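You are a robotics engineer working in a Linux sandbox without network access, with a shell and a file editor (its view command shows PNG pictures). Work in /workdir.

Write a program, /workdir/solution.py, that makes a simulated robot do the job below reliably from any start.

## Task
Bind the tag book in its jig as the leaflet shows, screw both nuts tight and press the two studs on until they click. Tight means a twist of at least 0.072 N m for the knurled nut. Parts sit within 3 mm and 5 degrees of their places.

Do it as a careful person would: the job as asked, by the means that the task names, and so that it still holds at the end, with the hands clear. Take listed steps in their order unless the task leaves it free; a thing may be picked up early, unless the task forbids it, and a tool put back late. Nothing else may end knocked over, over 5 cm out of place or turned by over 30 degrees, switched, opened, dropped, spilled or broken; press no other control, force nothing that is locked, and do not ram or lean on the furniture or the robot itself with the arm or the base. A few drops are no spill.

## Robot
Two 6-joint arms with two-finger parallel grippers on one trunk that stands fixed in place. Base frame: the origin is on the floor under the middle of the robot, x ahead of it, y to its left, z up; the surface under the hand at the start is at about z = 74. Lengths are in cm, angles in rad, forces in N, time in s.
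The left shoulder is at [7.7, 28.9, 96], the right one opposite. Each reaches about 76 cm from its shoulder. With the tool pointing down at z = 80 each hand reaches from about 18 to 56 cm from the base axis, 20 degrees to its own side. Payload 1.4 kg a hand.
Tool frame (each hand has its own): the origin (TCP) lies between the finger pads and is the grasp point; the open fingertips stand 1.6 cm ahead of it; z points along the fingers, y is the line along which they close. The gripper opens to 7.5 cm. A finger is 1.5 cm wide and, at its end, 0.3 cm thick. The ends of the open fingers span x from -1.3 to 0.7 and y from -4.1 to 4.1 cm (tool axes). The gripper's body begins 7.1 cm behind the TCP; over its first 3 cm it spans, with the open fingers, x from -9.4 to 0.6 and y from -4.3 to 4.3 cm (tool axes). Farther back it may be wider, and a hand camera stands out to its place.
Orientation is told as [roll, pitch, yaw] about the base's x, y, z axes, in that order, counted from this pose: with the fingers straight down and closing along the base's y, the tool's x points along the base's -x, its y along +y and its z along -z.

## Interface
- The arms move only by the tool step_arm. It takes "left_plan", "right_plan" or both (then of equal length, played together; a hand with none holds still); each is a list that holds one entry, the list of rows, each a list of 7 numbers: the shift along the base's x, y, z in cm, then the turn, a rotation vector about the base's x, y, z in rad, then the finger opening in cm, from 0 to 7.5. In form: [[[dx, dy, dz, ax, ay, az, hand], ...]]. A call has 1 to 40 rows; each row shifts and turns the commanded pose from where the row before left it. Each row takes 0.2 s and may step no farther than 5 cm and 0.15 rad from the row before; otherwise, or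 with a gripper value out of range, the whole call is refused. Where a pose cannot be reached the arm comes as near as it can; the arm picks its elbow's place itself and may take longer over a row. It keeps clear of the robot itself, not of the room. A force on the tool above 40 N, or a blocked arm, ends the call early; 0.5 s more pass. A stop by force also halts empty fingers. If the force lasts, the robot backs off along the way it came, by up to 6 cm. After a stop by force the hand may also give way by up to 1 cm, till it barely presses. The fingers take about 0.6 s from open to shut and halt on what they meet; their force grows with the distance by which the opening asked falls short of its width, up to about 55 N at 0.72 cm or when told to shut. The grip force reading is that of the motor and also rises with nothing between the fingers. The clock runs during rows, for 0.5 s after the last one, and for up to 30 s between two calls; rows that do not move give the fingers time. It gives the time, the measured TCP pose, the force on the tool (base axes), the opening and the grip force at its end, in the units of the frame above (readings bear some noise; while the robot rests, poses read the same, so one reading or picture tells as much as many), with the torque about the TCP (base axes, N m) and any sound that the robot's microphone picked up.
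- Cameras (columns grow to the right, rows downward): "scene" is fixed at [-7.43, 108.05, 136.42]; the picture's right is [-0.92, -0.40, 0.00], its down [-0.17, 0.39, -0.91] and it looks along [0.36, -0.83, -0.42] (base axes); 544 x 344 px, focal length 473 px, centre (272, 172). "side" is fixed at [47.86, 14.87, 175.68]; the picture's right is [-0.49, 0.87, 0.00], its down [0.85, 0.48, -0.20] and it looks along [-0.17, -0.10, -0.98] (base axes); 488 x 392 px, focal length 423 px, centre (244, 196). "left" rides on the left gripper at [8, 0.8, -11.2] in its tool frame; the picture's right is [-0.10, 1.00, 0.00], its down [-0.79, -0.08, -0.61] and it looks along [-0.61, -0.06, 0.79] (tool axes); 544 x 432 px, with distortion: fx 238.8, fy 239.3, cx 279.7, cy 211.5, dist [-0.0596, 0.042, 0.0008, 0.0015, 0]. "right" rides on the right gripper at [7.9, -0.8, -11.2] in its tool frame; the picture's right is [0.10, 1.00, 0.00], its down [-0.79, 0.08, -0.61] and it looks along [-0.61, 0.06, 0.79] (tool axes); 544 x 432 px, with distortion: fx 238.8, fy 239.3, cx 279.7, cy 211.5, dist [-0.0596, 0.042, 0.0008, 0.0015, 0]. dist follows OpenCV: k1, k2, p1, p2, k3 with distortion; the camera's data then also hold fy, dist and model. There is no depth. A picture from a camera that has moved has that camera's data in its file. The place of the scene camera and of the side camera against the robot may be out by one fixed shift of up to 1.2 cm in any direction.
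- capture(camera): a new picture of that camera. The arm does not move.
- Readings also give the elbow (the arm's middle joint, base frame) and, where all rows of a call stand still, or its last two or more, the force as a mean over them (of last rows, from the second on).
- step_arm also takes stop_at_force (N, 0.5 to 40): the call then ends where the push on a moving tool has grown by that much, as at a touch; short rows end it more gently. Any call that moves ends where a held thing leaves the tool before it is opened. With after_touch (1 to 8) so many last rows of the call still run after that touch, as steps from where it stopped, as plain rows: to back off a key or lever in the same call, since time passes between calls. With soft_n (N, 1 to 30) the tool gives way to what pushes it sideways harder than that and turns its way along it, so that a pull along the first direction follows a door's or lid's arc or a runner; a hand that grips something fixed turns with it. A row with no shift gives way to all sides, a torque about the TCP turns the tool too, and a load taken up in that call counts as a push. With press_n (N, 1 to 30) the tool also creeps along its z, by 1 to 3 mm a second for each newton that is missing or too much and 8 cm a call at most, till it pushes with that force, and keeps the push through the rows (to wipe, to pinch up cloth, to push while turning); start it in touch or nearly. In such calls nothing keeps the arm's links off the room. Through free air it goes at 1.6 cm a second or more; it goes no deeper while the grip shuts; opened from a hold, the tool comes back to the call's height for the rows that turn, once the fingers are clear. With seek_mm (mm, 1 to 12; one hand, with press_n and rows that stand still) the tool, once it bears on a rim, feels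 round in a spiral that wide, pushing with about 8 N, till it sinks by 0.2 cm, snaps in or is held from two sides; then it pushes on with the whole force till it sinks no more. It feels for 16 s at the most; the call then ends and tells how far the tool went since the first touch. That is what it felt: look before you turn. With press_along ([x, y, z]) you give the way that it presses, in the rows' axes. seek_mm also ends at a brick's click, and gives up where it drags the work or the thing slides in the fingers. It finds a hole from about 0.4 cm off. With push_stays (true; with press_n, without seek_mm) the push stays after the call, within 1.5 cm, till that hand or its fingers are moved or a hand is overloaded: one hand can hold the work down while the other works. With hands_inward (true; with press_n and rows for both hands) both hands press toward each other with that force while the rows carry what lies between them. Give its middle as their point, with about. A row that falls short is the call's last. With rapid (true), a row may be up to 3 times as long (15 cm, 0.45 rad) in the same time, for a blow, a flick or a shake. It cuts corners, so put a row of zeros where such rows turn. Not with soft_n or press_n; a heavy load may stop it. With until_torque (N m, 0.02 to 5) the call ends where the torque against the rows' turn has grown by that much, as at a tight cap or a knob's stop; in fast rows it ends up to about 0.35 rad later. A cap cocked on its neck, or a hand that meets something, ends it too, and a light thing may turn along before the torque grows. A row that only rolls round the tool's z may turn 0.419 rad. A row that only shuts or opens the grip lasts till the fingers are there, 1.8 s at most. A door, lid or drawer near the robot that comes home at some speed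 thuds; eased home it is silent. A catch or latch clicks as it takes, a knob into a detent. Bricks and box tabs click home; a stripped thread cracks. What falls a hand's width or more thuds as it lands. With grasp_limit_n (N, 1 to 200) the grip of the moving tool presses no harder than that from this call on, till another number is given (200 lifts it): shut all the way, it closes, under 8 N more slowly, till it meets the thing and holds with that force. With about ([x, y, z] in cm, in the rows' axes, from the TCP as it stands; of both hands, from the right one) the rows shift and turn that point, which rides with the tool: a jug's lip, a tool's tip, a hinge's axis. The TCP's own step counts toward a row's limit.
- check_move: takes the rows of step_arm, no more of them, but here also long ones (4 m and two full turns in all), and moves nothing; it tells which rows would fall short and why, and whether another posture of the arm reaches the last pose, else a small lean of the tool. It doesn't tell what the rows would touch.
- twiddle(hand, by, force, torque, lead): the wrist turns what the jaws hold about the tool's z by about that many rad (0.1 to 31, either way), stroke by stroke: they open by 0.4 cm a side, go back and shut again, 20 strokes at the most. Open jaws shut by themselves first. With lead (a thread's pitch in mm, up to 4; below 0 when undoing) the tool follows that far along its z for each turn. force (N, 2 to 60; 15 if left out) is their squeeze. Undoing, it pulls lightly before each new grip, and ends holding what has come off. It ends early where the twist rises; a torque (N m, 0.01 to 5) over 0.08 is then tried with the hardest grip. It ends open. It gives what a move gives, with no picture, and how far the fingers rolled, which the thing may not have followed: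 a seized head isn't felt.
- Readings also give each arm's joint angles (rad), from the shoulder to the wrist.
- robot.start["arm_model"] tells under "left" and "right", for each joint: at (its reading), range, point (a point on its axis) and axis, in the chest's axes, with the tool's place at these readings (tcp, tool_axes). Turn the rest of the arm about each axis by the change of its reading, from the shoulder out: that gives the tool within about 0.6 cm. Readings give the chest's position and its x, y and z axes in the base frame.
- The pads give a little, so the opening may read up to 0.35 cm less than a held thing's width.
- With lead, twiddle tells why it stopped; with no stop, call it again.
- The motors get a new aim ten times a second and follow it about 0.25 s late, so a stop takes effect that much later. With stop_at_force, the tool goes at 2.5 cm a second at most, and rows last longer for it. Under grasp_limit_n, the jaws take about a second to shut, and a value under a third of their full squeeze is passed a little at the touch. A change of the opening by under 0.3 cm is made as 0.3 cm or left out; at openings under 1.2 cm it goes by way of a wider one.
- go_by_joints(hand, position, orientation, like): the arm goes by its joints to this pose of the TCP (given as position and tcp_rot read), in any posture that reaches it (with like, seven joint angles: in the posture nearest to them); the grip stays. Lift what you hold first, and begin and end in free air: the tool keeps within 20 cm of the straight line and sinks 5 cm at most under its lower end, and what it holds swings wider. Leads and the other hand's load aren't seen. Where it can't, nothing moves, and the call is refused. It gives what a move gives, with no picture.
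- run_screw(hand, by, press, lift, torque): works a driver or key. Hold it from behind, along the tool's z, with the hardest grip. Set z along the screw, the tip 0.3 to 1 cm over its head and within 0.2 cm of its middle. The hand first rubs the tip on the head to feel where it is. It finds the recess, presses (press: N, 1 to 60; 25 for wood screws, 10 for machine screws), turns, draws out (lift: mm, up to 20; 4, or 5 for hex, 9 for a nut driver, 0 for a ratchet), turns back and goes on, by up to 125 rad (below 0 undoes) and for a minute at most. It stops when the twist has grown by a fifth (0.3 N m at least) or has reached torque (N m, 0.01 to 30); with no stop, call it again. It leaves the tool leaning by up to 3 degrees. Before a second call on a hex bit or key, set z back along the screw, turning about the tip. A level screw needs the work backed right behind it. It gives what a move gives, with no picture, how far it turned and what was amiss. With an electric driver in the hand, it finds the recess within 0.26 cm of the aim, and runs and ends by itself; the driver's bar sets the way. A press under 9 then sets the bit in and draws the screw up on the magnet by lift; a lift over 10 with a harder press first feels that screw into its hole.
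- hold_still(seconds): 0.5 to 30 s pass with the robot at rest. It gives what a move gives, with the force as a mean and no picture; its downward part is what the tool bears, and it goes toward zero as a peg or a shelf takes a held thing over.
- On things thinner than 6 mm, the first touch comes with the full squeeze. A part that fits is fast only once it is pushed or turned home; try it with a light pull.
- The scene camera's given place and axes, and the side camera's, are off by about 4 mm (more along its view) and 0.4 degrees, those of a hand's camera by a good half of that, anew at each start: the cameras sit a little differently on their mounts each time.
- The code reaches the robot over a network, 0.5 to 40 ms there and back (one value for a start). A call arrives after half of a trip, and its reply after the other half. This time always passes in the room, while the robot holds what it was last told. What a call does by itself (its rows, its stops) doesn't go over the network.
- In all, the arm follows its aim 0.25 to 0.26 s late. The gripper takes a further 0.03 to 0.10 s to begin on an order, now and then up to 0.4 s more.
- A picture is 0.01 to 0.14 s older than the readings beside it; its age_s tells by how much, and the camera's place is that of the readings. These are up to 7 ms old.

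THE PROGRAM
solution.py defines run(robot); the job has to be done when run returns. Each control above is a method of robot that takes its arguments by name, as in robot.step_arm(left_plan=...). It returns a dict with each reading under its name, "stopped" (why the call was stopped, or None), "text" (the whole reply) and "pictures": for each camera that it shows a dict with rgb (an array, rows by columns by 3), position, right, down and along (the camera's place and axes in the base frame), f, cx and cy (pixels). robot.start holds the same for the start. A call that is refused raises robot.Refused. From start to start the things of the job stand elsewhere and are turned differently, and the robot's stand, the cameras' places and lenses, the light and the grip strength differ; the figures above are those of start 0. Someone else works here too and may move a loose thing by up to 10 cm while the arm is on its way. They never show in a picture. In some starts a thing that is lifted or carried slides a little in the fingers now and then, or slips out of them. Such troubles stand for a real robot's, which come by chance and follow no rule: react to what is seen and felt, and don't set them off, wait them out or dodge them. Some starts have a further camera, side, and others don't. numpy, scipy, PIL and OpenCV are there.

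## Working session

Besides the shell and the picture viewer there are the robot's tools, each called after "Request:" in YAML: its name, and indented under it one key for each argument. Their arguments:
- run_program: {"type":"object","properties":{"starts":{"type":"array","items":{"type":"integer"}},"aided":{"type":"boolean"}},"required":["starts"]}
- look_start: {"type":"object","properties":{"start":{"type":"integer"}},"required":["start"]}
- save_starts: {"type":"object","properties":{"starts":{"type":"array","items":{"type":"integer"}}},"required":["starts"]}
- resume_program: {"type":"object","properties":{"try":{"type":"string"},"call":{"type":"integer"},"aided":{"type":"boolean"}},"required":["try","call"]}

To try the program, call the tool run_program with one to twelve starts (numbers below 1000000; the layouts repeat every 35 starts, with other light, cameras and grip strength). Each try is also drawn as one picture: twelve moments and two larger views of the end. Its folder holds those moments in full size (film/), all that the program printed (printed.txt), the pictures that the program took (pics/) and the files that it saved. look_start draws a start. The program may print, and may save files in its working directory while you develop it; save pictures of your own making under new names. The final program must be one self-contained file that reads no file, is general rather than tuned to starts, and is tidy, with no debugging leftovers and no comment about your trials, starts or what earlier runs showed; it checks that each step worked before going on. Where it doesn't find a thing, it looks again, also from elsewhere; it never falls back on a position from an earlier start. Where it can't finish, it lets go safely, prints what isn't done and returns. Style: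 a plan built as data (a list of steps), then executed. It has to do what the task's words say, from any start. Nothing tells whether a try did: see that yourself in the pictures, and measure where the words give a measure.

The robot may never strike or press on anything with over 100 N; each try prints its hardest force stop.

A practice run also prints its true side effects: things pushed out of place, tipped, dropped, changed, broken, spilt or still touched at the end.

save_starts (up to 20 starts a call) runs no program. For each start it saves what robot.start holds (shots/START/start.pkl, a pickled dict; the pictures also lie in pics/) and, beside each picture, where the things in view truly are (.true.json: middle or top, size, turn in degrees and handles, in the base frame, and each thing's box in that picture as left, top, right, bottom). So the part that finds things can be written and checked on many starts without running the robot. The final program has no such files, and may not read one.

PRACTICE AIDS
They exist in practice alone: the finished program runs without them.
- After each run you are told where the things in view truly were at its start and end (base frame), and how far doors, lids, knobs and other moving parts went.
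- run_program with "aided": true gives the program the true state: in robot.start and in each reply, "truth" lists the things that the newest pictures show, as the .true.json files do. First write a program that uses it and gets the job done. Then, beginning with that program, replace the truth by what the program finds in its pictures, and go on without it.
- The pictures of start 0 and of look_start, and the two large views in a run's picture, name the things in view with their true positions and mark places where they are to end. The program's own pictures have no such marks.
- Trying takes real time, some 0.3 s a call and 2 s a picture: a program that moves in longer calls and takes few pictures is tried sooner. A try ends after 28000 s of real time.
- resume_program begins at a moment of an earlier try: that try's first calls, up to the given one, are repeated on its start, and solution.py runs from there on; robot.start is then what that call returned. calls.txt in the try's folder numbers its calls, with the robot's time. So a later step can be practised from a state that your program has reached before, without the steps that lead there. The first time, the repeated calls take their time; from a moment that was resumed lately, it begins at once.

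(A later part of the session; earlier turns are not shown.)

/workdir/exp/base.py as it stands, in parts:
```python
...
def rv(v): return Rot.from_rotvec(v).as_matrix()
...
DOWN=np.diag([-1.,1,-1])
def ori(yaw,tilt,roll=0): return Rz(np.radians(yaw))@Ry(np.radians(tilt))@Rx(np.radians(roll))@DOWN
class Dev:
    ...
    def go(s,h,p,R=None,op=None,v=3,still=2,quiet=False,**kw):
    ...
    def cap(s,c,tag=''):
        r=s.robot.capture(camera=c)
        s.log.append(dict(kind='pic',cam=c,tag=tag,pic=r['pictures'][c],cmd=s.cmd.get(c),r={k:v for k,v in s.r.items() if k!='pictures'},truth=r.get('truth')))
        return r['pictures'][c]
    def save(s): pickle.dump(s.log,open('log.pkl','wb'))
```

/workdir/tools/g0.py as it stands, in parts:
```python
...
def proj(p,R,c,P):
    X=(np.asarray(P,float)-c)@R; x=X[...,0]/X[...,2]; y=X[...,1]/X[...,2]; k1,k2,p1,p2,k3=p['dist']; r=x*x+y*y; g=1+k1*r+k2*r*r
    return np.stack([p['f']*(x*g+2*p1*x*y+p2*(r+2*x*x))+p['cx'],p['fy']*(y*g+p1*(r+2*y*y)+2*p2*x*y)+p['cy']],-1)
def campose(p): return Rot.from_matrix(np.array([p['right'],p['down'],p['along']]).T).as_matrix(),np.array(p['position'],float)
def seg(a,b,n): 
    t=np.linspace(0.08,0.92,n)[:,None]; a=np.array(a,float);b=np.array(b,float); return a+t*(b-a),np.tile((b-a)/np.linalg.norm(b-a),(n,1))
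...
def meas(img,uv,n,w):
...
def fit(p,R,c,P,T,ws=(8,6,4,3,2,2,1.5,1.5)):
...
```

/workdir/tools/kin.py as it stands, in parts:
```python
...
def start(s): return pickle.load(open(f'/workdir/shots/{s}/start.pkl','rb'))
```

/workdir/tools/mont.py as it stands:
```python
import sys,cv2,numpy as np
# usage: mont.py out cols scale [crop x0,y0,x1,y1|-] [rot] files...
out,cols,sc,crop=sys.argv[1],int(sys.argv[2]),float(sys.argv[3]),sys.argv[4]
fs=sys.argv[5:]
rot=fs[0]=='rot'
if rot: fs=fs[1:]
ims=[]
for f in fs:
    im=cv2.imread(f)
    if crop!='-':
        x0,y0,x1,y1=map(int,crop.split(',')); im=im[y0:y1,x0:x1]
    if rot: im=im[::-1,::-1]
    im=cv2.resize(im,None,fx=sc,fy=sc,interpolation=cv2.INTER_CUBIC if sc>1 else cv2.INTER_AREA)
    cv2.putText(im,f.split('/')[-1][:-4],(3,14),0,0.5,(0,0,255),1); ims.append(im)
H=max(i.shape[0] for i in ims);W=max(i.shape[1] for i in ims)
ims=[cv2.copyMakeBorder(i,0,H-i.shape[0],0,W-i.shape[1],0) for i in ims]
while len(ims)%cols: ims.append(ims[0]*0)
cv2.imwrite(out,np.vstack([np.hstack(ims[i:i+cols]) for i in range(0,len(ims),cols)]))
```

View /workdir/v/a.png

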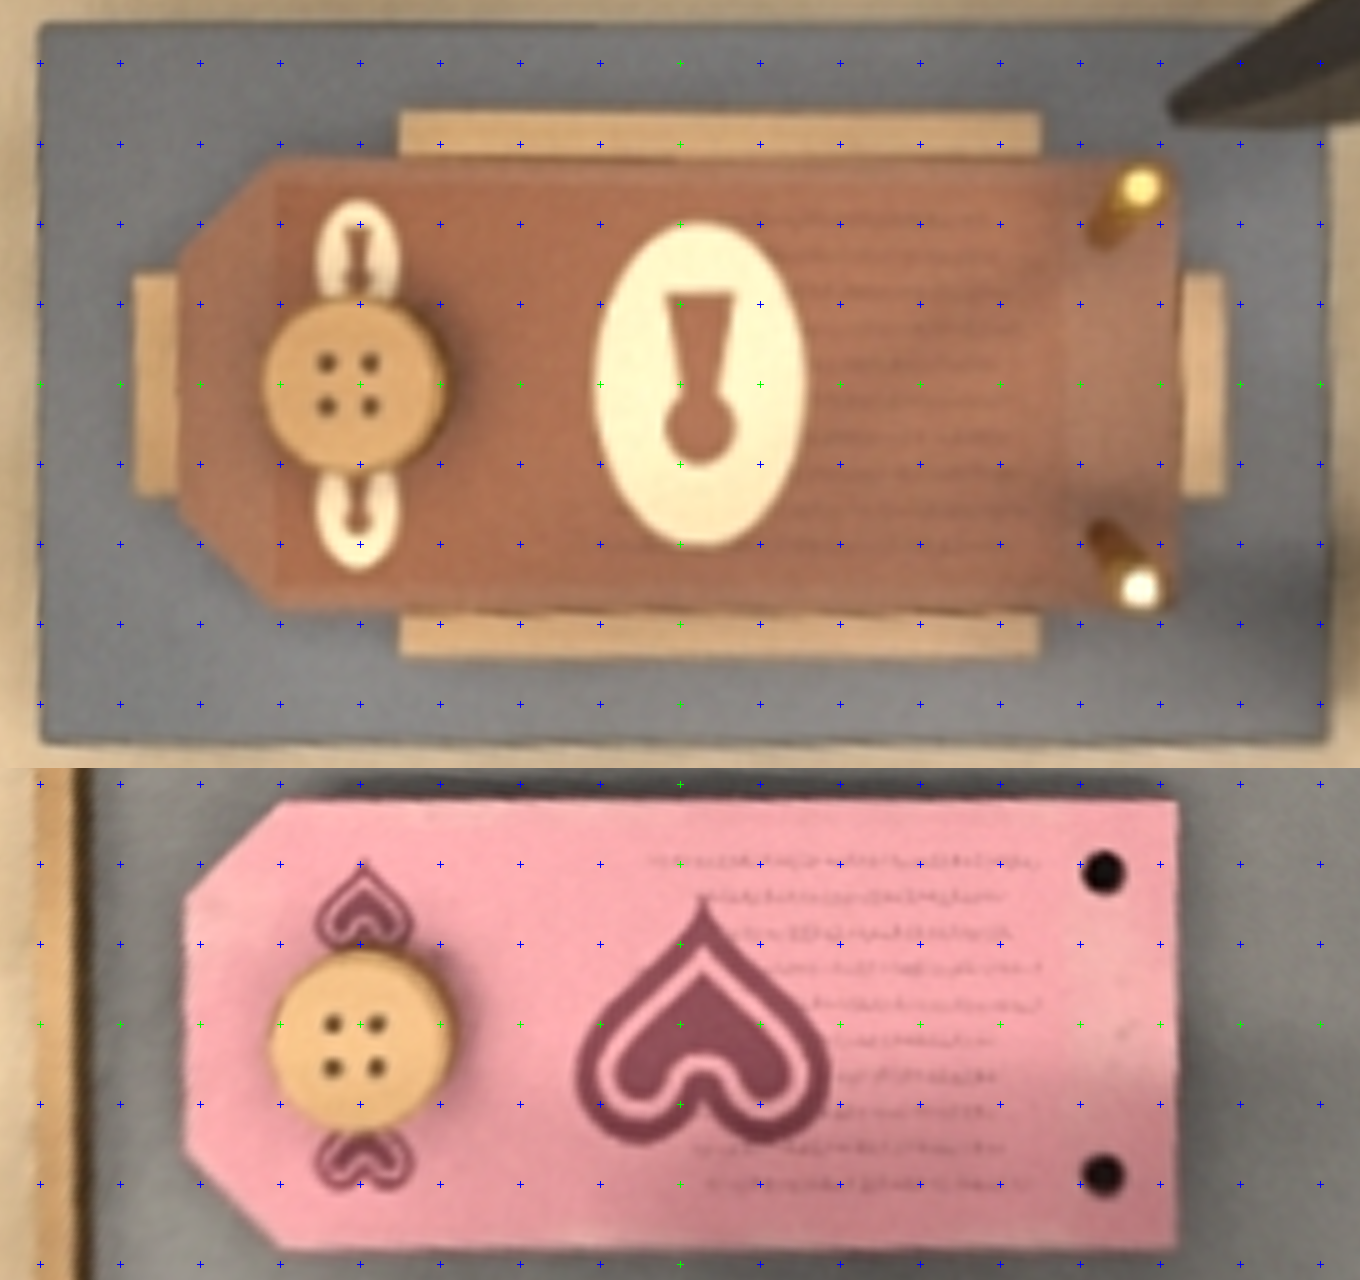

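View /workdir/v/b.png

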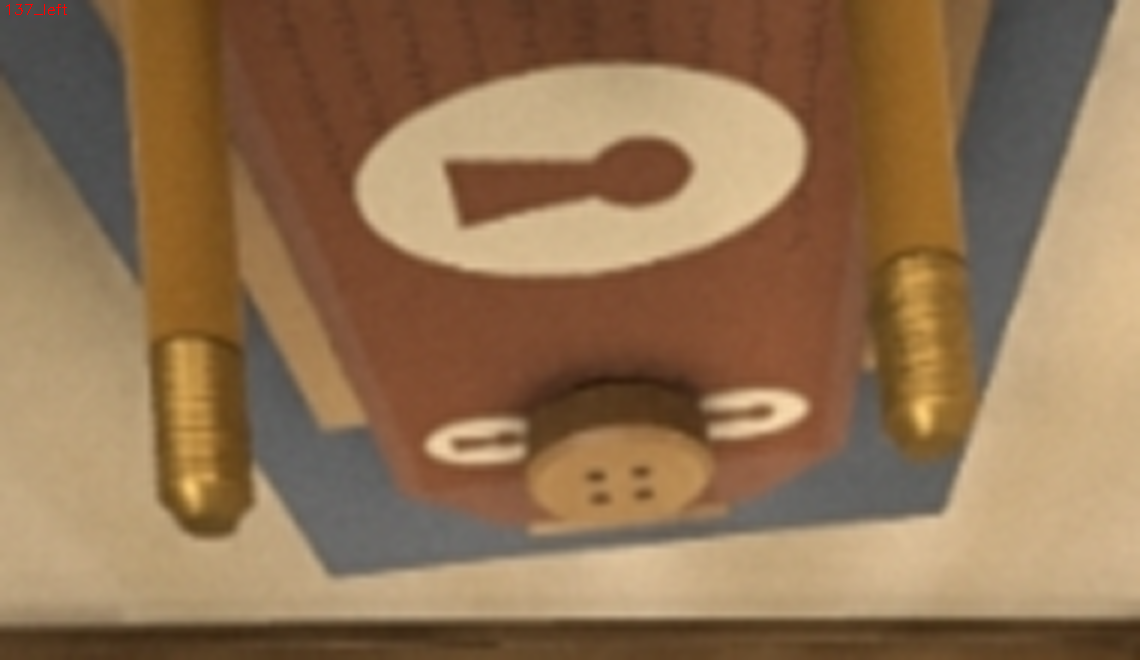

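```bash
cd /workdir/tools; cat > g1.py <<'E'
# bundle adjustment of the jig's geometry
from g0 import *
L5=[e['pic'] for e in pickle.load(open('../runs/005_start0/log.pkl','rb')) if e['kind']=='pic']
E5=[e for e in pickle.load(open('../runs/005_start0/log.pkl','rb')) if e['kind']=='pic']
pics=[e['pic'] for e in E5 if e['cam']=='left']
G=dict(hc=0.3,hf=0.3,fy0=-3.5,fy1=4.5,fx0=2.83,fx1=3.43,ex=1.4,ey1=6.83,ey0=6.23,oy=0.25,oa=2.0,ob=1.32,px=1.9,py=5.3,pr=0.2,by=-4.0,bz=1.1,br=1.05,jx=4.6,jh=1.4,cx=2.8,tz=4.6)
def circ(cx,cy,a,b,z,n):
    t=np.linspace(0,2*np.pi,n,endpoint=False); return np.c_[cx+a*np.cos(t),cy+b*np.sin(t),0*t+z],np.c_[-a*np.sin(t),b*np.cos(t),0*t]
def model(g,c):
    o=[]
    V=[(-g['jx'],-8.2),(g['jx'],-8.2),(g['jx'],8.2),(-g['jx'],8.2)]
    for i in range(4): o.append(seg([*V[i],0],[*V[(i+1)%4],0],30))
    for s in (-1,1):
        o.append(seg([s*g['fx1'],g['fy0'],g['hf']],[s*g['fx1'],g['fy1'],g['hf']],20))
        o.append(seg([s*2.85,g['fy0'],g['hf']],[s*3.4,g['fy0'],g['hf']],3))
        o.append(seg([s*2.85,g['fy1'],g['hf']],[s*3.4,g['fy1'],g['hf']],3))
        o.append(seg([s*g['fx0'],g['fy0'],g['hf']],[s*g['fx0'],g['fy1'],g['hf']],20))
        o.append(seg([-1.3,s*g['ey1'],g['hf']],[1.3,s*g['ey1'],g['hf']],8))
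        o.append(seg([-1.3,s*g['ey0'],g['hf']],[1.3,s*g['ey0'],g['hf']],8))
        o.append(seg([s*g['ex'],6.3,g['hf']],[s*g['ex'],6.8,g['hf']],3))
        a=np.array([s*g['px'],g['py']]); d=c[:2]-a; d/=np.linalg.norm(d); n=np.array([-d[1],d[0]])
        for k in (-1,1): o.append(seg([*(a+k*g['pr']*n),0.6],[*(a+k*g['pr']*n),5.2],20))
    o.append(circ(0,g['oy'],g['oa'],g['ob'],g['hc'],40))
    o.append(circ(0,g['by'],g['br'],g['br'],g['bz'],24))
    return np.vstack([a for a,b in o]),np.vstack([b for a,b in o])
def search(p,R,c,P,T,w=30):
    img=cv2.GaussianBlur(p['rgb'].astype(np.float32),(0,0),1.2); gx=cv2.Sobel(img,-1,1,0)/8;gy=cv2.Sobel(img,-1,0,1)/8
    uv=proj(p,R,c,P); t=proj(p,R,c,P+0.01*T)-uv; t/=np.linalg.norm(t,axis=1)[:,None]; n=np.c_[t[:,1],-t[:,0]]
    best=(0,)
    for du in range(-w,w+1):
        for dv in range(-w,w+1):
            u=np.clip(np.round(uv[:,0]+du).astype(int),0,543);v=np.clip(np.round(uv[:,1]+dv).astype(int),0,431)
            s=np.minimum(np.linalg.norm(gx[v,u]*n[:,:1]+gy[v,u]*n[:,1:],axis=1),12).sum()
            if s>best[0]: best=(s,du,dv)
    return R@rv([best[2]/240,-best[1]/240,0])
if __name__=='__main__':
    out=[]
    for i,p in enumerate(pics):
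        R,c=campose(p); R=rv(np.radians([-2.2,0.2,2.0]))@R; c=c-[47,6,75.4]+[0.3,0.4,1.0]
        P,T=model(G,c); R=search(p,R,c,P,T,16)
        R,c,e=fit(p,R,c,P,T,ws=(5,4,3,3,2,2,1.5,1.5))
        R0,c0=campose(p); print(i,round(e,3),c+[47,6,75.4]-c0,np.degrees(Rot.from_matrix(R@R0.T).as_rotvec()))
        out.append((p,R,c,e))
    pickle.dump(out,open('g1.pkl','wb'))
E
python3 g1.py
```

```text
0 0.262 [-0.89  0.96 -0.25] [-2.19 -0.2   2.01]
1 0.296 [-0.39  0.96 -0.14] [-2.11  1.05  1.77]
2 0.341 [-0.41  0.95 -0.18] [-2.06  1.02  1.71]
3 0.415 [-0.52  0.1   0.36] [-0.2   0.4   1.88]
4 0.276 [-0.5   1.21 -0.21] [-2.04  0.67  2.09]
5 0.333 [-0.82  1.01 -0.22] [-2.11 -0.07  2.05]
6 0.322 [-0.64  0.94 -0.16] [-2.07  0.24  1.87]
7 0.435 [-0.59  0.16  0.42] [-0.23  0.23  2.1 ]
8 0.301 [-0.68  1.22 -0.17] [-2.12  0.09  2.11]
9 0.307 [-0.61  0.95 -0.21] [-2.15  0.44  1.87]
10 0.347 [-0.83  0.93 -0.23] [-2.07 -0.1   2.02]
11 0.281 [-0.7   0.99 -0.21] [-2.15  0.16  1.89]
12 0.266 [-0.46  0.97 -0.17] [-2.12  0.83  1.77]
13 0.351 [-0.74  1.   -0.21] [-2.12  0.05  1.96]
14 0.285 [-0.31  1.36 -0.48] [-2.56  1.39  1.02]
15 0.614 [0.25 1.47 0.49] [-0.93  0.9   0.91]
16 0.257 [-0.98  0.81 -0.27] [-2.75 -0.02  1.3 ]
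17 0.282 [-1.22  0.03 -0.4 ] [-2.61 -1.61  0.64]
18 0.166 [ 2.68 -0.52  2.72] [-1.5  14.34  1.79]
19 0.221 [-0.21 -0.1   0.93] [-3.49 -3.42  2.15]
20 0.26 [ 0.44 -0.47  0.64] [-1.48 -0.29  2.31]
21 0.267 [0.08 0.42 1.1 ] [-2.16 -0.43  2.06]
22 0.348 [-0.79  0.13  0.14] [-2.58 -0.75  2.01]
23 0.459 [-0.78  0.25  0.08] [-2.54 -1.02  2.37]
24 0.423 [-0.67  0.45  0.01] [-2.43 -0.77  2.23]
```

```bash
cd /workdir/tools; cat > g2.py <<'E'
from g1 import *
out=pickle.load(open('g1.pkl','rb'))
use=[0,1,4,5,14,16,17,19,20,21,22,23,24]
V=[[out[i][0],out[i][1],out[i][2]] for i in use]
keys=[k for k in G if k not in('jh','cx','tz','jx')]
G=dict(G)
for w in (3,2.5,2,2,1.5,1.5,1.5):
    obs=[]
    for p,R,c in V:
        P,T=model(G,c); uv=proj(p,R,c,P); t=proj(p,R,c,P+0.01*T)-uv; t/=np.linalg.norm(t,axis=1)[:,None]; n=np.c_[t[:,1],-t[:,0]]
        ok=(uv[:,0]>5)&(uv[:,0]<538)&(uv[:,1]>5)&(uv[:,1]<426)
        d,g=meas(p['rgb'].astype(np.float32),uv,n,w); ok&=g>10
        obs.append((ok,uv+d[:,None]*n,n))
    def f(x):
        g=dict(G); g.update({k:G[k]+x[i] for i,k in enumerate(keys)}); r=[]
        for j,((p,R,c),(ok,tg,n)) in enumerate(zip(V,obs)):
            y=x[len(keys)+6*j:][:6]; P,T=model(g,c+y[3:])
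            r.append(((proj(p,rv(y[:3])@R,c+y[3:],P)-tg)*n).sum(1)[ok])
        return np.concatenate(r)
    r=least_squares(f,np.zeros(len(keys)+6*len(V)),loss='cauchy',f_scale=w/8,max_nfev=8,x_scale='jac')
    for i,k in enumerate(keys): G[k]+=r.x[i]
    for j,v in enumerate(V): y=r.x[len(keys)+6*j:][:6]; v[1]=rv(y[:3])@v[1]; v[2]=v[2]+y[3:]
    print(np.median(np.abs(r.fun)))
print({k:round(float(G[k]),3) for k in keys})
pickle.dump((G,V),open('g2.pkl','wb'))
ims=[]
for j,box in ((1,(195,50,355,200)),(5,(180,0,380,150)),(7,(140,0,400,125))):
    p,R,c=V[j]; s=5; im=cv2.resize(p['rgb'][box[1]:box[3],box[0]:box[2],::-1],None,fx=s,fy=s,interpolation=cv2.INTER_CUBIC)
    for u in proj(p,R,c,model(G,c)[0]): cv2.circle(im,tuple(((u-box[:2]+0.5)*s).astype(int).tolist()),1,(0,255,0),-1)
    ims.append(im)
a=np.hstack(ims[:2]); b=cv2.copyMakeBorder(ims[2],0,0,0,a.shape[1]-ims[2].shape[1],0)
cv2.imwrite('../v/a.png',np.vstack([a,b]))
E
time python3 g2.py
```

```text
0.12546267319854373
0.11094682763262331
0.103333277857805
0.10222567616077388
0.09899511021452131
0.09926035420481552
0.09912168722258771
{'hc': 0.47, 'hf': 0.356, 'fy0': -3.507, 'fy1': 4.509, 'fx0': 2.883, 'fx1': 3.408, 'ex': 1.402, 'ey1': 6.814, 'ey0': 6.282, 'oy': 0.264, 'oa': 2.01, 'ob': 1.304, 'px': 1.914, 'py': 5.309, 'pr': 0.239, 'by': -3.823, 'bz': 1.14, 'br': 1.098}
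real	0m29.537s
user	0m36.035s
sys	0m0.120s
```

View /workdir/v/a.png

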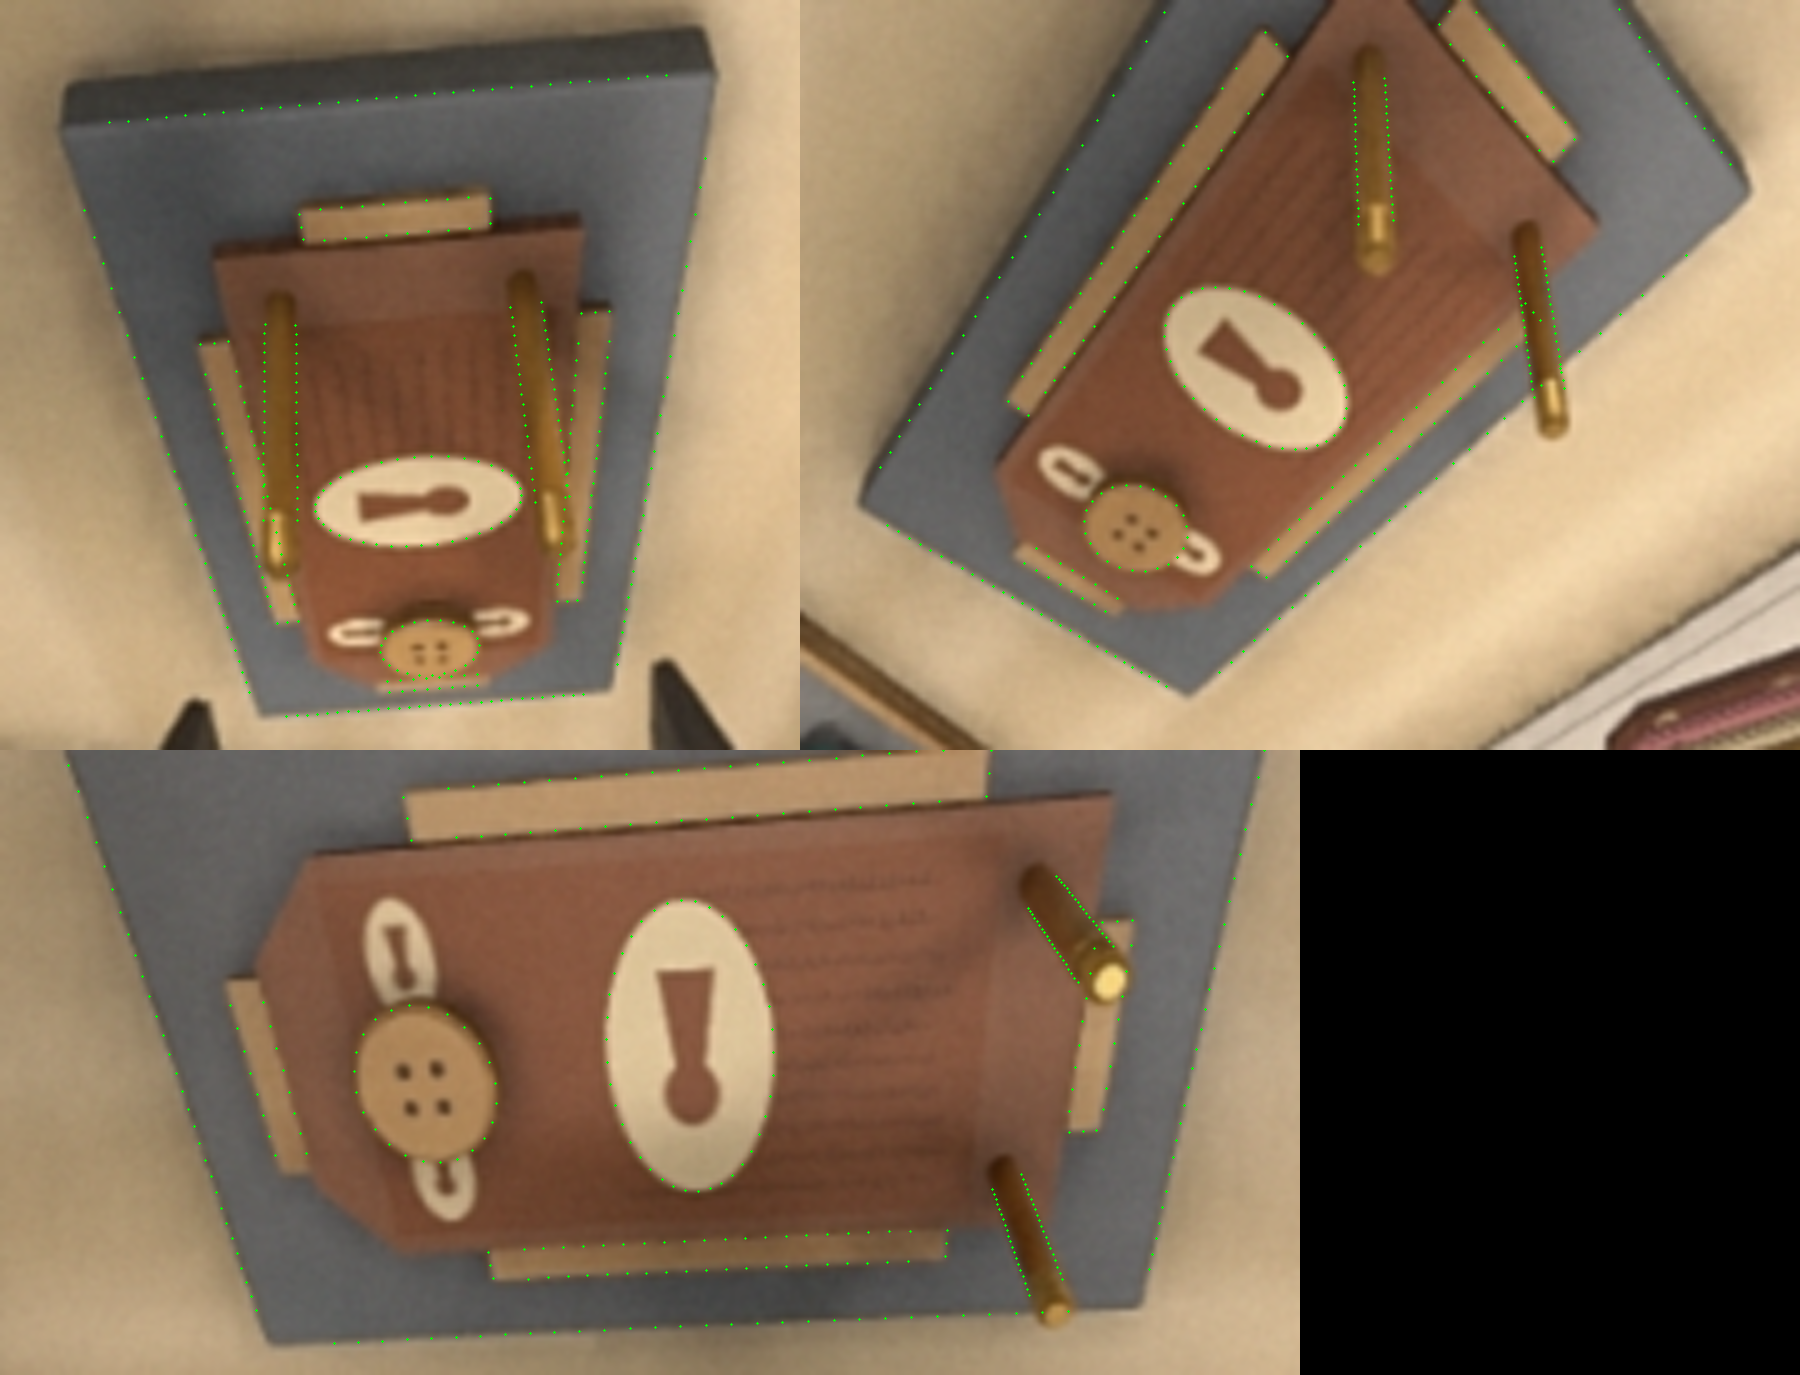

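```bash
cd /workdir; cat exp/base.py - > solution.py <<'E'
def run(robot):
    D=Dev(robot); L='left'; Rr='right'
    T={t['name']:t for t in robot.start['truth']}
    jx,jy=T['binding jig']['centre'][:2]
    rng=np.random.default_rng(int(robot.start['left_position'][0]*100))
    D.go(Rr,[30,-35,97])
    D.go(L,[jx-8,jy+10,95]);
    def series(h,cen,yaw,tilt,n,tag,op):
        for k in range(n):
            p=np.array(cen)+rng.uniform(-1,1,3)*[1.5,1.5,1.0]
            D.go(h,p,ori(yaw+rng.uniform(-3,3),tilt+rng.uniform(-3,3)),op,quiet=True); D.cap(h,tag)
    series(L,[jx-3,jy+3,90],0,-5,2,'N',7.5)
    series(L,[jx-2,jy+5,87],0,-20,3,'N',7.5)
    series(L,[jx-1,jy+5,87],-45,-20,2,'D',7.5)
    series(L,[jx,jy+5,86.5],-90,-25,6,'B',5.6)
    series(L,[jx,jy+3,92],-90,-10,2,'B',3)
    series(L,[jx-2,jy+5,92],0,-10,1,'N',0)
    series(L,[jx-1,jy+5,88],45,0,2,'D',1.5)
    series(L,[jx,jy+7,87],88,28,5,'A',5.6)
    D.go(L,[jx-8,jy+10,95],ori(0,0),7.5)
    r=robot.go_by_joints(hand=L,position=[36,10,90],orientation=[0,0,0]); D.r=r; D.cmd[L]=(np.array([36,10,90.]),ori(0,0)); print(r['clock'],r['left_position'],r['left_tcp_rot'])
    D.go(Rr,[36,-12,92],ori(90,-45)); D.cap(Rr,'finger')
    D.go(Rr,[36,-2,92],ori(90,-50)); D.cap(Rr,'finger')
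    D.go(Rr,[30,-30,97],ori(0,0))
    # push on a post's tip
    D.go(L,[jx-1.9,jy+9,86],ori(0,-15),0)
    D.go(L,[jx-1.9,jy+9,81.],ori(0,-15),0); D.cap(L,'push')
    D.go(L,[jx-1.9,jy+5,81.],v=0.5); D.cap(L,'push')
    D.go(L,[jx-1.9,jy+3,81.],v=0.5); D.cap(L,'push'); D.cap('scene')
    print([t for t in D.log[-1]['truth'] if 'back' in t['name']])
    D.go(L,[jx-1.9,jy+9,81.]); D.go(L,[jx-1.9,jy+9,90.]); D.cap(L,'push')
    D.save()
E
cat > tools/short.py <<'E'
E
```

```text
(no output)
```

Request:
run_program:
  starts: [0,10,11]
  aided: true

```text
start 0: the program ran to its end; ended at 69 s after 66 calls; force stops 0; side effects: none; picture: runs/006_start0/film.png
truly, at the start (base frame, cm): spacer bar middle [46.1, 40.1, 75.0], turned -91.0 degrees; pink page middle [46.8, 28.9, 76.0], turned -87.0 degrees; spacer bar middle [34.5, -25.5, 75.0], turned -105.0 degrees; cream page middle [37.2, -14.6, 76.0], turned -104.0 degrees; spacer bar middle [36.9, 39.6, 75.0], turned -85.0 degrees; gold page middle [37.6, 28.4, 76.0], turned -87.0 degrees; spacer bar middle [43.4, -27.7, 75.0], turned -99.0 degrees; teal front cover middle [46.1, -16.8, 75.9], turned -104.0 degrees; knurled nut middle [52.9, 26.3, 75.3], turned -87.0 degrees; knurled nut middle [52.6, -15.4, 75.3], turned -104.0 degrees; red rose stud middle [53.2, 32.9, 75.6], turned -87.0 degrees; blue jewel stud middle [51.6, -21.8, 75.3], turned -104.0 degrees; back cover middle [47.0, 6.0, 78.2], turned -90.0 degrees; binding jig middle [47.0, 6.0, 74.8], turned -90.0 degrees; cover tray middle [42.2, -20.0, 74.7], turned -104.0 degrees; page tray middle [43.5, 32.7, 74.7], turned -87.0 degrees
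truly, at the end (base frame, cm): spacer bar middle [46.1, 40.1, 75.0], turned -91.0 degrees; pink page middle [46.8, 28.9, 76.0], turned -87.0 degrees; spacer bar middle [34.5, -25.5, 75.0], turned -105.0 degrees; cream page middle [37.2, -14.6, 76.0], turned -104.0 degrees; spacer bar middle [36.9, 39.6, 75.0], turned -85.0 degrees; gold page middle [37.6, 28.4, 76.0], turned -87.0 degrees; spacer bar middle [43.4, -27.7, 75.0], turned -99.0 degrees; teal front cover middle [46.1, -16.8, 75.9], turned -104.0 degrees; knurled nut middle [52.9, 26.3, 75.3], turned -87.0 degrees; knurled nut middle [52.6, -15.4, 75.3], turned -104.0 degrees; red rose stud middle [53.2, 32.9, 75.6], turned -87.0 degrees; blue jewel stud middle [51.6, -21.8, 75.3], turned -104.0 degrees; back cover middle [47.0, 6.0, 78.2], turned -90.0 degrees; binding jig middle [47.0, 6.0, 74.8], turned -90.0 degrees; page tray middle [43.5, 32.7, 74.7], turned -87.0 degrees; tag book leaflet middle [69.4, 4.4, 87.3], turned -91.0 degrees
go right [ 30 -35  97] err [-0.04  0.    0.61] [-0.6 -0.6 -0.5] None [0.3, 1.2, 2.3] 7.49
go left [39. 16. 95.] err [-0.39  0.19  0.2 ] [0.2 0.1 0.6] None [-7.3, 2.2, -3.6] 7.49
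go left [39. 16. 95.] err [ 0.56 -0.33 -0.38] [-0.5  0.6  0.7] None [8.5, -2.5, 1.9] 7.49
46.7 [35.31, 10.13, 89.86] [0.012, 0.036, -0.035]
go right [ 36 -12  92] err [-0.48 -0.49 -0.07] [-1.1  0.8 -1.3] None [-2.4, -1.7, 0.6] 7.49
go right [36 -2 92] err [-0.62 -0.47 -0.09] [-0.1  0.5  0.3] None [-5.7, -3.0, -0.7] 7.49
go right [ 30 -30  97] err [-0.35  0.26 -0.2 ] [ 0.6 -0.4  1. ] None [-5.6, 1.5, -3.6] 7.49
go left [45.1 15.  86. ] err [ 0.15 -0.36  1.01] [-0.8 -0.5  0.3] None [0.2, -0.1, 2.1] 0.0
go left [45.1 15.  81. ] err [ 0.18 -0.35  0.74] [-0.6 -0.1  0.3] None [-0.5, 0.1, 1.4] 0.0
go left [45.1 11.  81. ] err [-0.03  0.68  0.51] [ 0.2 -0.3 -0.1] None [-7.4, 5.2, 1.4] 0.0
go left [45.1  9.  81. ] err [-0.08  2.47  0.63] [3.5 0.3 0.5] None [-8.3, 9.1, 1.5] 0.0
[{'name': 'back cover', 'centre': [47.0, 5.9, 78.3], 'size': [12.4, 5.6, 5.7], 'yaw': -90.0, 'tilt': 0, 'foot_top_z': [75.4, 81.1]}]
go left [45.1 15.  81. ] err [-0.07  0.28 -0.68] [0.8 1.1 0.7] None [7.2, -4.5, -1.9] 0.0
go left [45.1 15.  90. ] err [-0.34  0.37 -1.05] [0.8 1.  0.6] None [-0.1, -0.4, -2.6] 0.0

start 10: the program ran to its end; ended at 69 s after 66 calls; force stops 0; side effects: none; picture: runs/006_start10/film.png
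truly, at the start (base frame, cm): spacer bar middle [47.1, 39.2, 75.0], turned -89.0 degrees; pink page middle [48.0, 28.1, 76.0], turned -85.0 degrees; spacer bar middle [38.6, -27.1, 75.0], turned -91.0 degrees; cream page middle [38.6, -15.9, 76.0], turned -90.0 degrees; spacer bar middle [37.9, 38.4, 75.0], turned -83.0 degrees; gold page middle [38.8, 27.3, 76.0], turned -85.0 degrees; spacer bar middle [47.8, -27.1, 75.0], turned -85.0 degrees; teal front cover middle [47.8, -15.9, 75.9], turned -90.0 degrees; knurled nut middle [54.2, 25.6, 75.3], turned -85.0 degrees; knurled nut middle [53.8, -13.0, 75.3], turned -90.0 degrees; red rose stud middle [54.4, 32.1, 75.6], turned -85.0 degrees; blue jewel stud middle [54.3, -19.5, 75.3], turned -90.0 degrees; back cover middle [47.0, 6.0, 78.2], turned -90.0 degrees; binding jig middle [47.0, 6.0, 74.8], turned -90.0 degrees; cover tray middle [44.8, -19.9, 74.7], turned -90.0 degrees; page tray middle [44.7, 31.8, 74.7], turned -85.0 degrees
truly, at the end (base frame, cm): spacer bar middle [47.1, 39.2, 75.0], turned -89.0 degrees; pink page middle [48.0, 28.1, 76.0], turned -85.0 degrees; spacer bar middle [38.6, -27.1, 75.0], turned -91.0 degrees; cream page middle [38.6, -15.9, 76.0], turned -90.0 degrees; spacer bar middle [37.9, 38.4, 75.0], turned -83.0 degrees; gold page middle [38.8, 27.3, 76.0], turned -85.0 degrees; spacer bar middle [47.8, -27.1, 75.0], turned -85.0 degrees; teal front cover middle [47.8, -15.9, 75.9], turned -90.0 degrees; knurled nut middle [54.2, 25.6, 75.3], turned -85.0 degrees; knurled nut middle [53.8, -13.0, 75.3], turned -90.0 degrees; red rose stud middle [54.4, 32.1, 75.6], turned -85.0 degrees; blue jewel stud middle [54.3, -19.5, 75.3], turned -90.0 degrees; back cover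 middle [47.0, 6.0, 78.2], turned -90.0 degrees; binding jig middle [47.0, 6.0, 74.8], turned -90.0 degrees; page tray middle [44.7, 31.8, 74.7], turned -85.0 degrees; cover tray middle [44.8, -19.9, 74.7], turned -90.0 degrees
go right [ 30 -35  97] err [-0.41 -0.07  0.25] [-0.2  0.2 -0.6] None [-3.7, 1.2, -1.6] 7.5
go left [39. 16. 95.] err [-0.31  0.18  0.28] [ 0.1 -0.   0.6] None [-7.5, 3.5, -3.5] 7.5
go left [39. 16. 95.] err [ 0.19 -0.29 -0.57] [-0.6  0.6  0.7] None [8.0, -2.3, 1.9] 7.5
46.8 [35.37, 10.12, 90.1] [0.007, 0.028, -0.035]
go right [ 36 -12  92] err [-0.72 -0.61 -0.31] [-1.3  1.  -0.8] None [-7.3, -1.8, -1.9] 7.5
go right [36 -2 92] err [-0.73 -0.36 -0.06] [-0.2  0.7  0.3] None [-6.2, -2.3, -1.0] 7.5
go right [ 30 -30  97] err [-0.21  0.24 -0.11] [ 0.9 -0.4  0.9] None [-4.4, 1.1, -3.2] 7.5
go left [45.1 15.  86. ] err [ 0.14 -0.37  0.95] [-0.9 -0.6  0.3] None [1.2, -1.0, 2.9] 0.0
go left [45.1 15.  81. ] err [ 0.15 -0.36  0.75] [-0.7 -0.3  0.3] None [0.3, 0.2, 2.5] 0.0
go left [45.1 11.  81. ] err [0.03 0.2  0.54] [-0.7 -0.7 -0.3] None [-7.0, 4.8, 0.9] 0.0
go left [45.1  9.  81. ] err [-0.04  1.93  0.53] [ 2.6 -0.1  0.3] None [-7.6, 7.8, 1.3] 0.0
[{'name': 'back cover', 'centre': [47.0, 5.9, 78.3], 'size': [12.4, 5.6, 5.7], 'yaw': -90.0, 'tilt': 0, 'foot_top_z': [75.4, 81.1]}]
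go left [45.1 15.  81. ] err [-0.17  0.29 -0.76] [0.9 1.1 0.6] None [7.3, -3.7, -2.0] 0.0
go left [45.1 15.  90. ] err [-0.28  0.29 -1.32] [0.8 1.1 0.5] None [-0.8, 0.6, -3.0] 0.0

start 11: the program ran to its end; ended at 69 s after 66 calls; force stops 0; side effects: none; picture: runs/006_start11/film.png
truly, at the start (base frame, cm): spacer bar middle [41.0, 36.7, 75.0], turned -94.0 degrees; pink page middle [41.0, 25.5, 76.0], turned -90.0 degrees; spacer bar middle [30.7, -33.9, 75.0], turned -101.0 degrees; cream page middle [32.7, -22.9, 76.0], turned -100.0 degrees; spacer bar middle [31.8, 36.7, 75.0], turned -88.0 degrees; gold page middle [31.8, 25.5, 76.0], turned -90.0 degrees; spacer bar middle [39.8, -35.6, 75.0], turned -95.0 degrees; teal front cover middle [41.8, -24.5, 75.9], turned -100.0 degrees; knurled nut middle [47.0, 22.5, 75.3], turned -90.0 degrees; knurled nut middle [48.2, -22.6, 75.3], turned -100.0 degrees; red rose stud middle [47.7, 29.0, 75.6], turned -90.0 degrees; blue jewel stud middle [47.6, -29.1, 75.3], turned -100.0 degrees; cover tray middle [38.1, -27.9, 74.7], turned -100.0 degrees; back cover middle [42.0, 1.0, 78.2], turned -90.0 degrees; binding jig middle [42.0, 1.0, 74.8], turned -90.0 degrees; page tray middle [38.0, 29.5, 74.7], turned -90.0 degrees
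truly, at the end (base frame, cm): spacer bar middle [41.0, 36.7, 75.0], turned -94.0 degrees; pink page middle [41.0, 25.5, 76.0], turned -90.0 degrees; spacer bar middle [30.7, -33.9, 75.0], turned -101.0 degrees; cream page middle [32.7, -22.9, 76.0], turned -100.0 degrees; spacer bar middle [31.8, 36.7, 75.0], turned -88.0 degrees; gold page middle [31.8, 25.5, 76.0], turned -90.0 degrees; spacer bar middle [39.8, -35.6, 75.0], turned -95.0 degrees; teal front cover middle [41.8, -24.5, 75.9], turned -100.0 degrees; knurled nut middle [47.0, 22.5, 75.3], turned -90.0 degrees; knurled nut middle [48.2, -22.6, 75.3], turned -100.0 degrees; red rose stud middle [47.7, 29.0, 75.6], turned -90.0 degrees; blue jewel stud middle [47.6, -29.1, 75.3], turned -100.0 degrees; back cover middle [42.0, 1.0, 78.2], turned -90.0 degrees; binding jig middle [42.0, 1.0, 74.8], turned -90.0 degrees; cover tray middle [38.1, -27.9, 74.7], turned -100.0 degrees; page tray middle [38.0, 29.5, 74.7], turned -90.0 degrees
go right [ 30 -35  97] err [ 0.58  0.13 -0.11] [-0.4  0.1 -0.6] None [5.6, -0.4, 1.3] 7.49
go left [34. 11. 95.] err [ 0.21 -0.01  0.52] [-0.5 -0.9  0.4] None [1.1, -0.9, 3.2] 7.49
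go left [34. 11. 95.] err [ 0.05 -0.16 -0.54] [-0.3  0.7  0.6] None [4.4, -2.3, 0.6] 7.49
47.4 [35.69, 9.99, 90.56] [-0.005, 0.011, 0.005]
go right [ 36 -12  92] err [-0.56 -0.64 -0.31] [-1.3  1.3 -1. ] None [-6.2, -2.2, -0.9] 7.49
go right [36 -2 92] err [-0.8  -0.49 -0.06] [-0.   0.8  0.6] None [-5.8, -3.8, -1.2] 7.49
go right [ 30 -30  97] err [-0.05  0.19 -0.1 ] [ 0.5 -0.1  1.2] None [-4.9, 0.4, -4.2] 7.49
go left [40.1 10.  86. ] err [-0.28  0.01 -0.58] [-0.   1.8  0.3] None [6.2, -3.6, -1.8] 0.0
go left [40.1 10.  81. ] err [ 0.16 -0.19  0.73] [-1.1 -0.1  0.1] None [1.2, 0.0, 2.3] 0.0
go left [40.1  6.  81. ] err [0.01 0.95 0.47] [ 0.6 -0.1  0. ] None [-5.8, 7.0, 1.1] 0.0
go left [40.1  4.  81. ] err [-0.08  2.78  0.55] [4.2 0.4 0.5] None [-6.2, 11.2, 2.8] 0.0
[{'name': 'back cover', 'centre': [42.0, 1.0, 78.2], 'size': [12.4, 5.6, 5.7], 'yaw': -90.0, 'tilt': 0, 'foot_top_z': [75.4, 81.1]}]
go left [40.1 10.  81. ] err [-0.2   0.11 -0.6 ] [0.9 0.9 0.5] None [6.1, -4.1, -1.0] 0.0
go left [40.1 10.  90. ] err [-0.25  0.13 -1.17] [0.9 1.1 0.4] None [0.7, -0.3, -3.3] 0.0
```

```bash
cd /workdir; P=runs/006_start0/pics; ls $P/*right.png; python3 tools/mont.py v/a.png 1 4 130,60,400,260 rot $(ls $P/*right.png | tail -1); python3 - <<'E'
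import cv2,pickle,numpy as np
L=[e for e in pickle.load(open('runs/006_start0/log.pkl','rb')) if e['kind']=='pic' and e['cam']=='left']
a=L[7]['pic']['rgb'][170:330,120:470,::-1]; b=L[2]['pic']['rgb'][170:330,120:470,::-1]
im=np.vstack([a,b]); im=(255*(im/255.)**0.55).astype(np.uint8)
cv2.imwrite('v/b.png',cv2.resize(im,None,fx=4,fy=4,interpolation=cv2.INTER_CUBIC))
E
```

```text
runs/006_start0/pics/000_right.png
runs/006_start0/pics/060_right.png
runs/006_start0/pics/062_right.png
```

View /workdir/v/a.png

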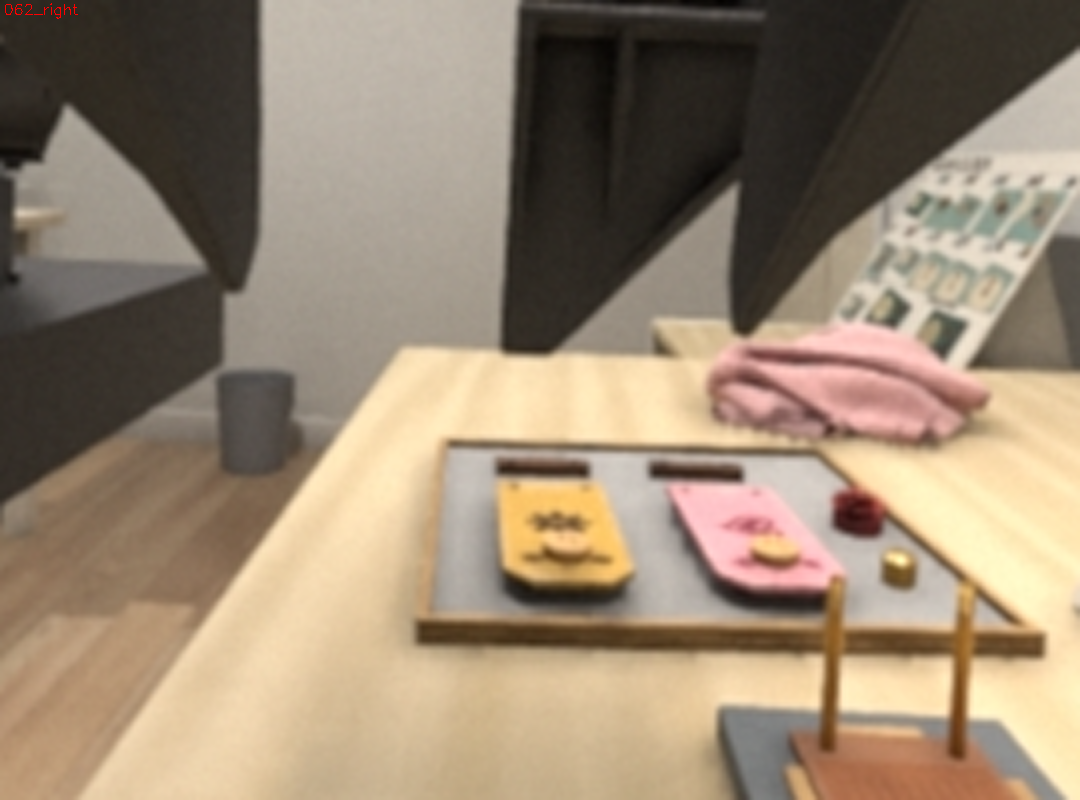

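View /workdir/v/b.png

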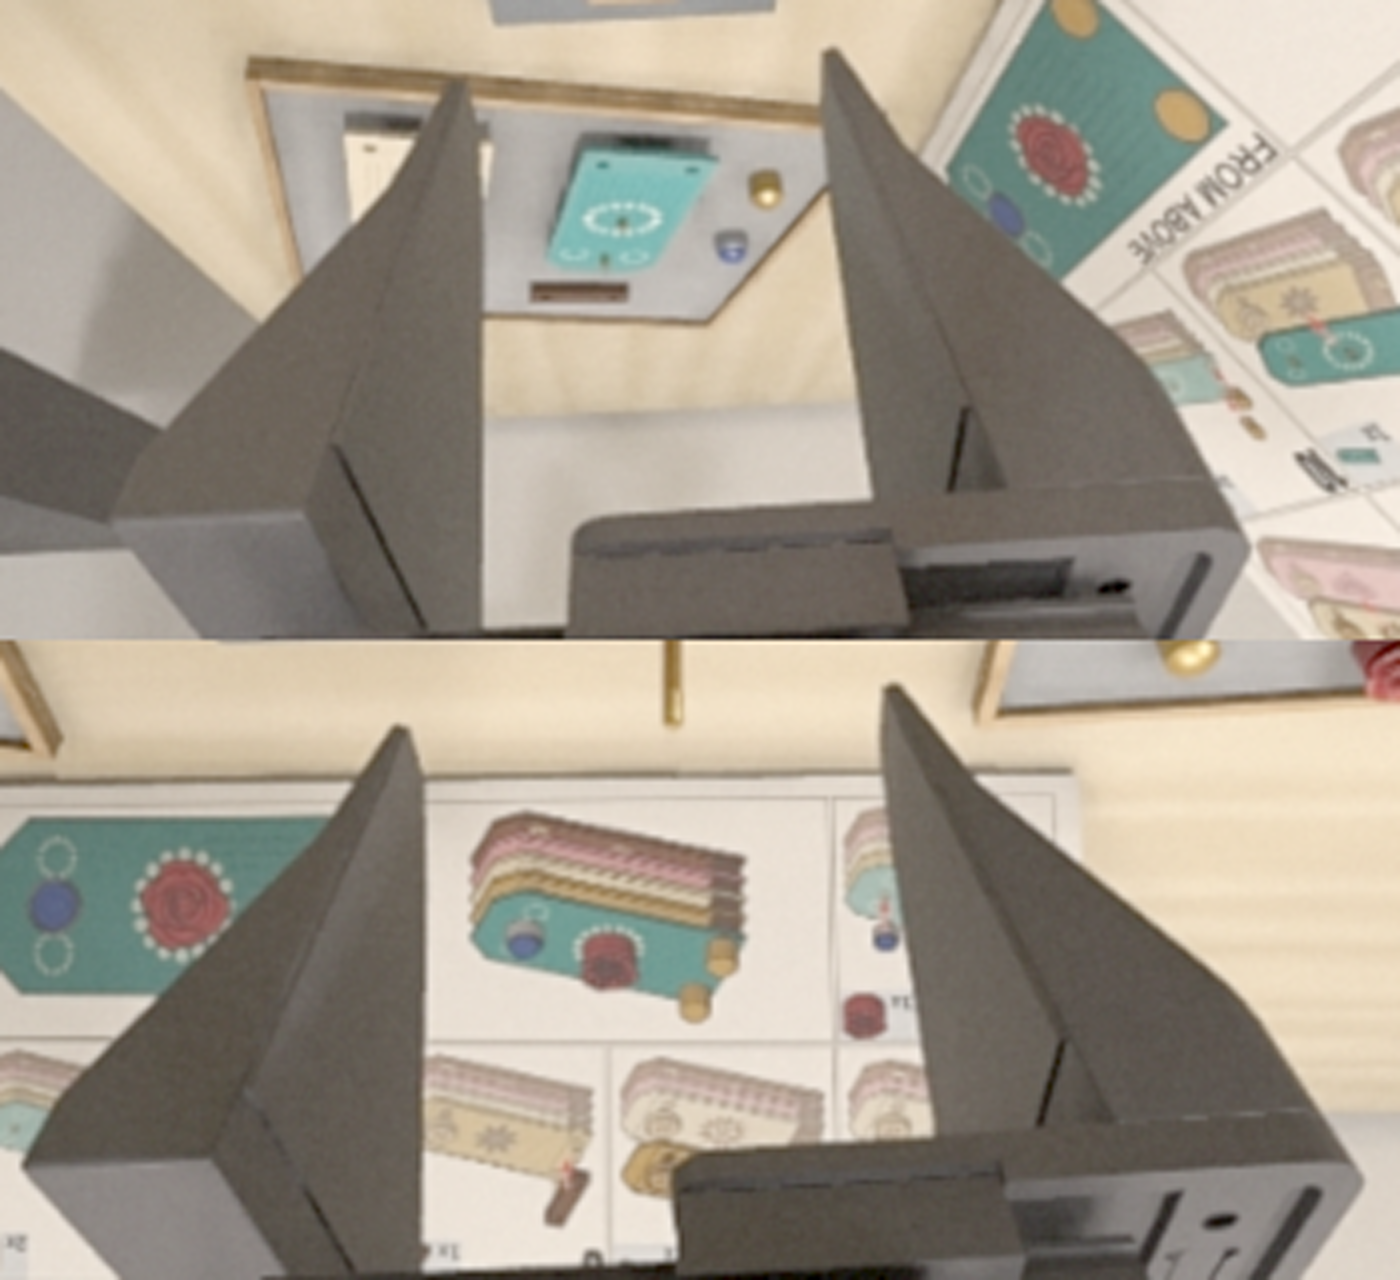

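```bash
cd /workdir/tools; cat > f1.py <<'E'
from g0 import *
np.set_printoptions(precision=3)
for h in ('left','right'):
    M=[]
    for s in range(35):
        d=start(s); p=d['pictures'][h]; R,c=campose(p)
        Rt=Rot.from_euler('xyz',d[h+'_tcp_rot']).as_matrix()@DOWN
        M.append(np.r_[Rt.T@(c-d[h+'_position']),Rot.from_matrix(Rt.T@R).as_rotvec()])
    M=np.array(M); print(h,M.mean(0),M.std(0))
    ims=[start(s)['pictures'][h]['rgb'] for s in range(35)]
    tips=[]
    for im in ims:
        g=cv2.GaussianBlur(im.max(2),(0,0),0.7)<75
        g=cv2.morphologyEx(g.astype(np.uint8),cv2.MORPH_OPEN,np.ones((3,3)))
        n,l=cv2.connectedComponents(g); m=l==l[350,290]
        t=[]
        for a,b in ((205,240),(330,360)):
            v,u=np.nonzero(m[165:215,a:b]); t+= [u[v==v.min()].mean()+a,v.min()+165] if len(v) else [np.nan]*2
        tips.append(t)
    tips=np.array(tips); print(np.nanmedian(tips,0),np.nanpercentile(tips,[10,90],axis=0))
    cv2.imwrite(f'../v/{h}mean.png',cv2.resize(np.median(ims,0).astype(np.uint8)[150:,100:480,::-1],None,fx=2,fy=2))
E
python3 f1.py; cd ..; python3 tools/mont.py v/a.png 2 1 - v/leftmean.png v/rightmean.png
```

```text
left [  7.955   0.774 -11.191  -0.497  -0.547   1.602] [0.042 0.039 0.016 0.001 0.001 0.001]
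[216.  185.  344.5 174. ] [[212.7 180.8 339.6 172.4]
 [221.2 188.  348.3 178. ]]
right [  7.947  -0.779 -11.18   -0.534  -0.484   1.415] [0.058 0.064 0.015 0.001 0.001 0.001]
[215.5 176.  343.  188. ] [[212.  171.2 340.2 184.4]
 [219.8 179.6 346.  190.6]]
```

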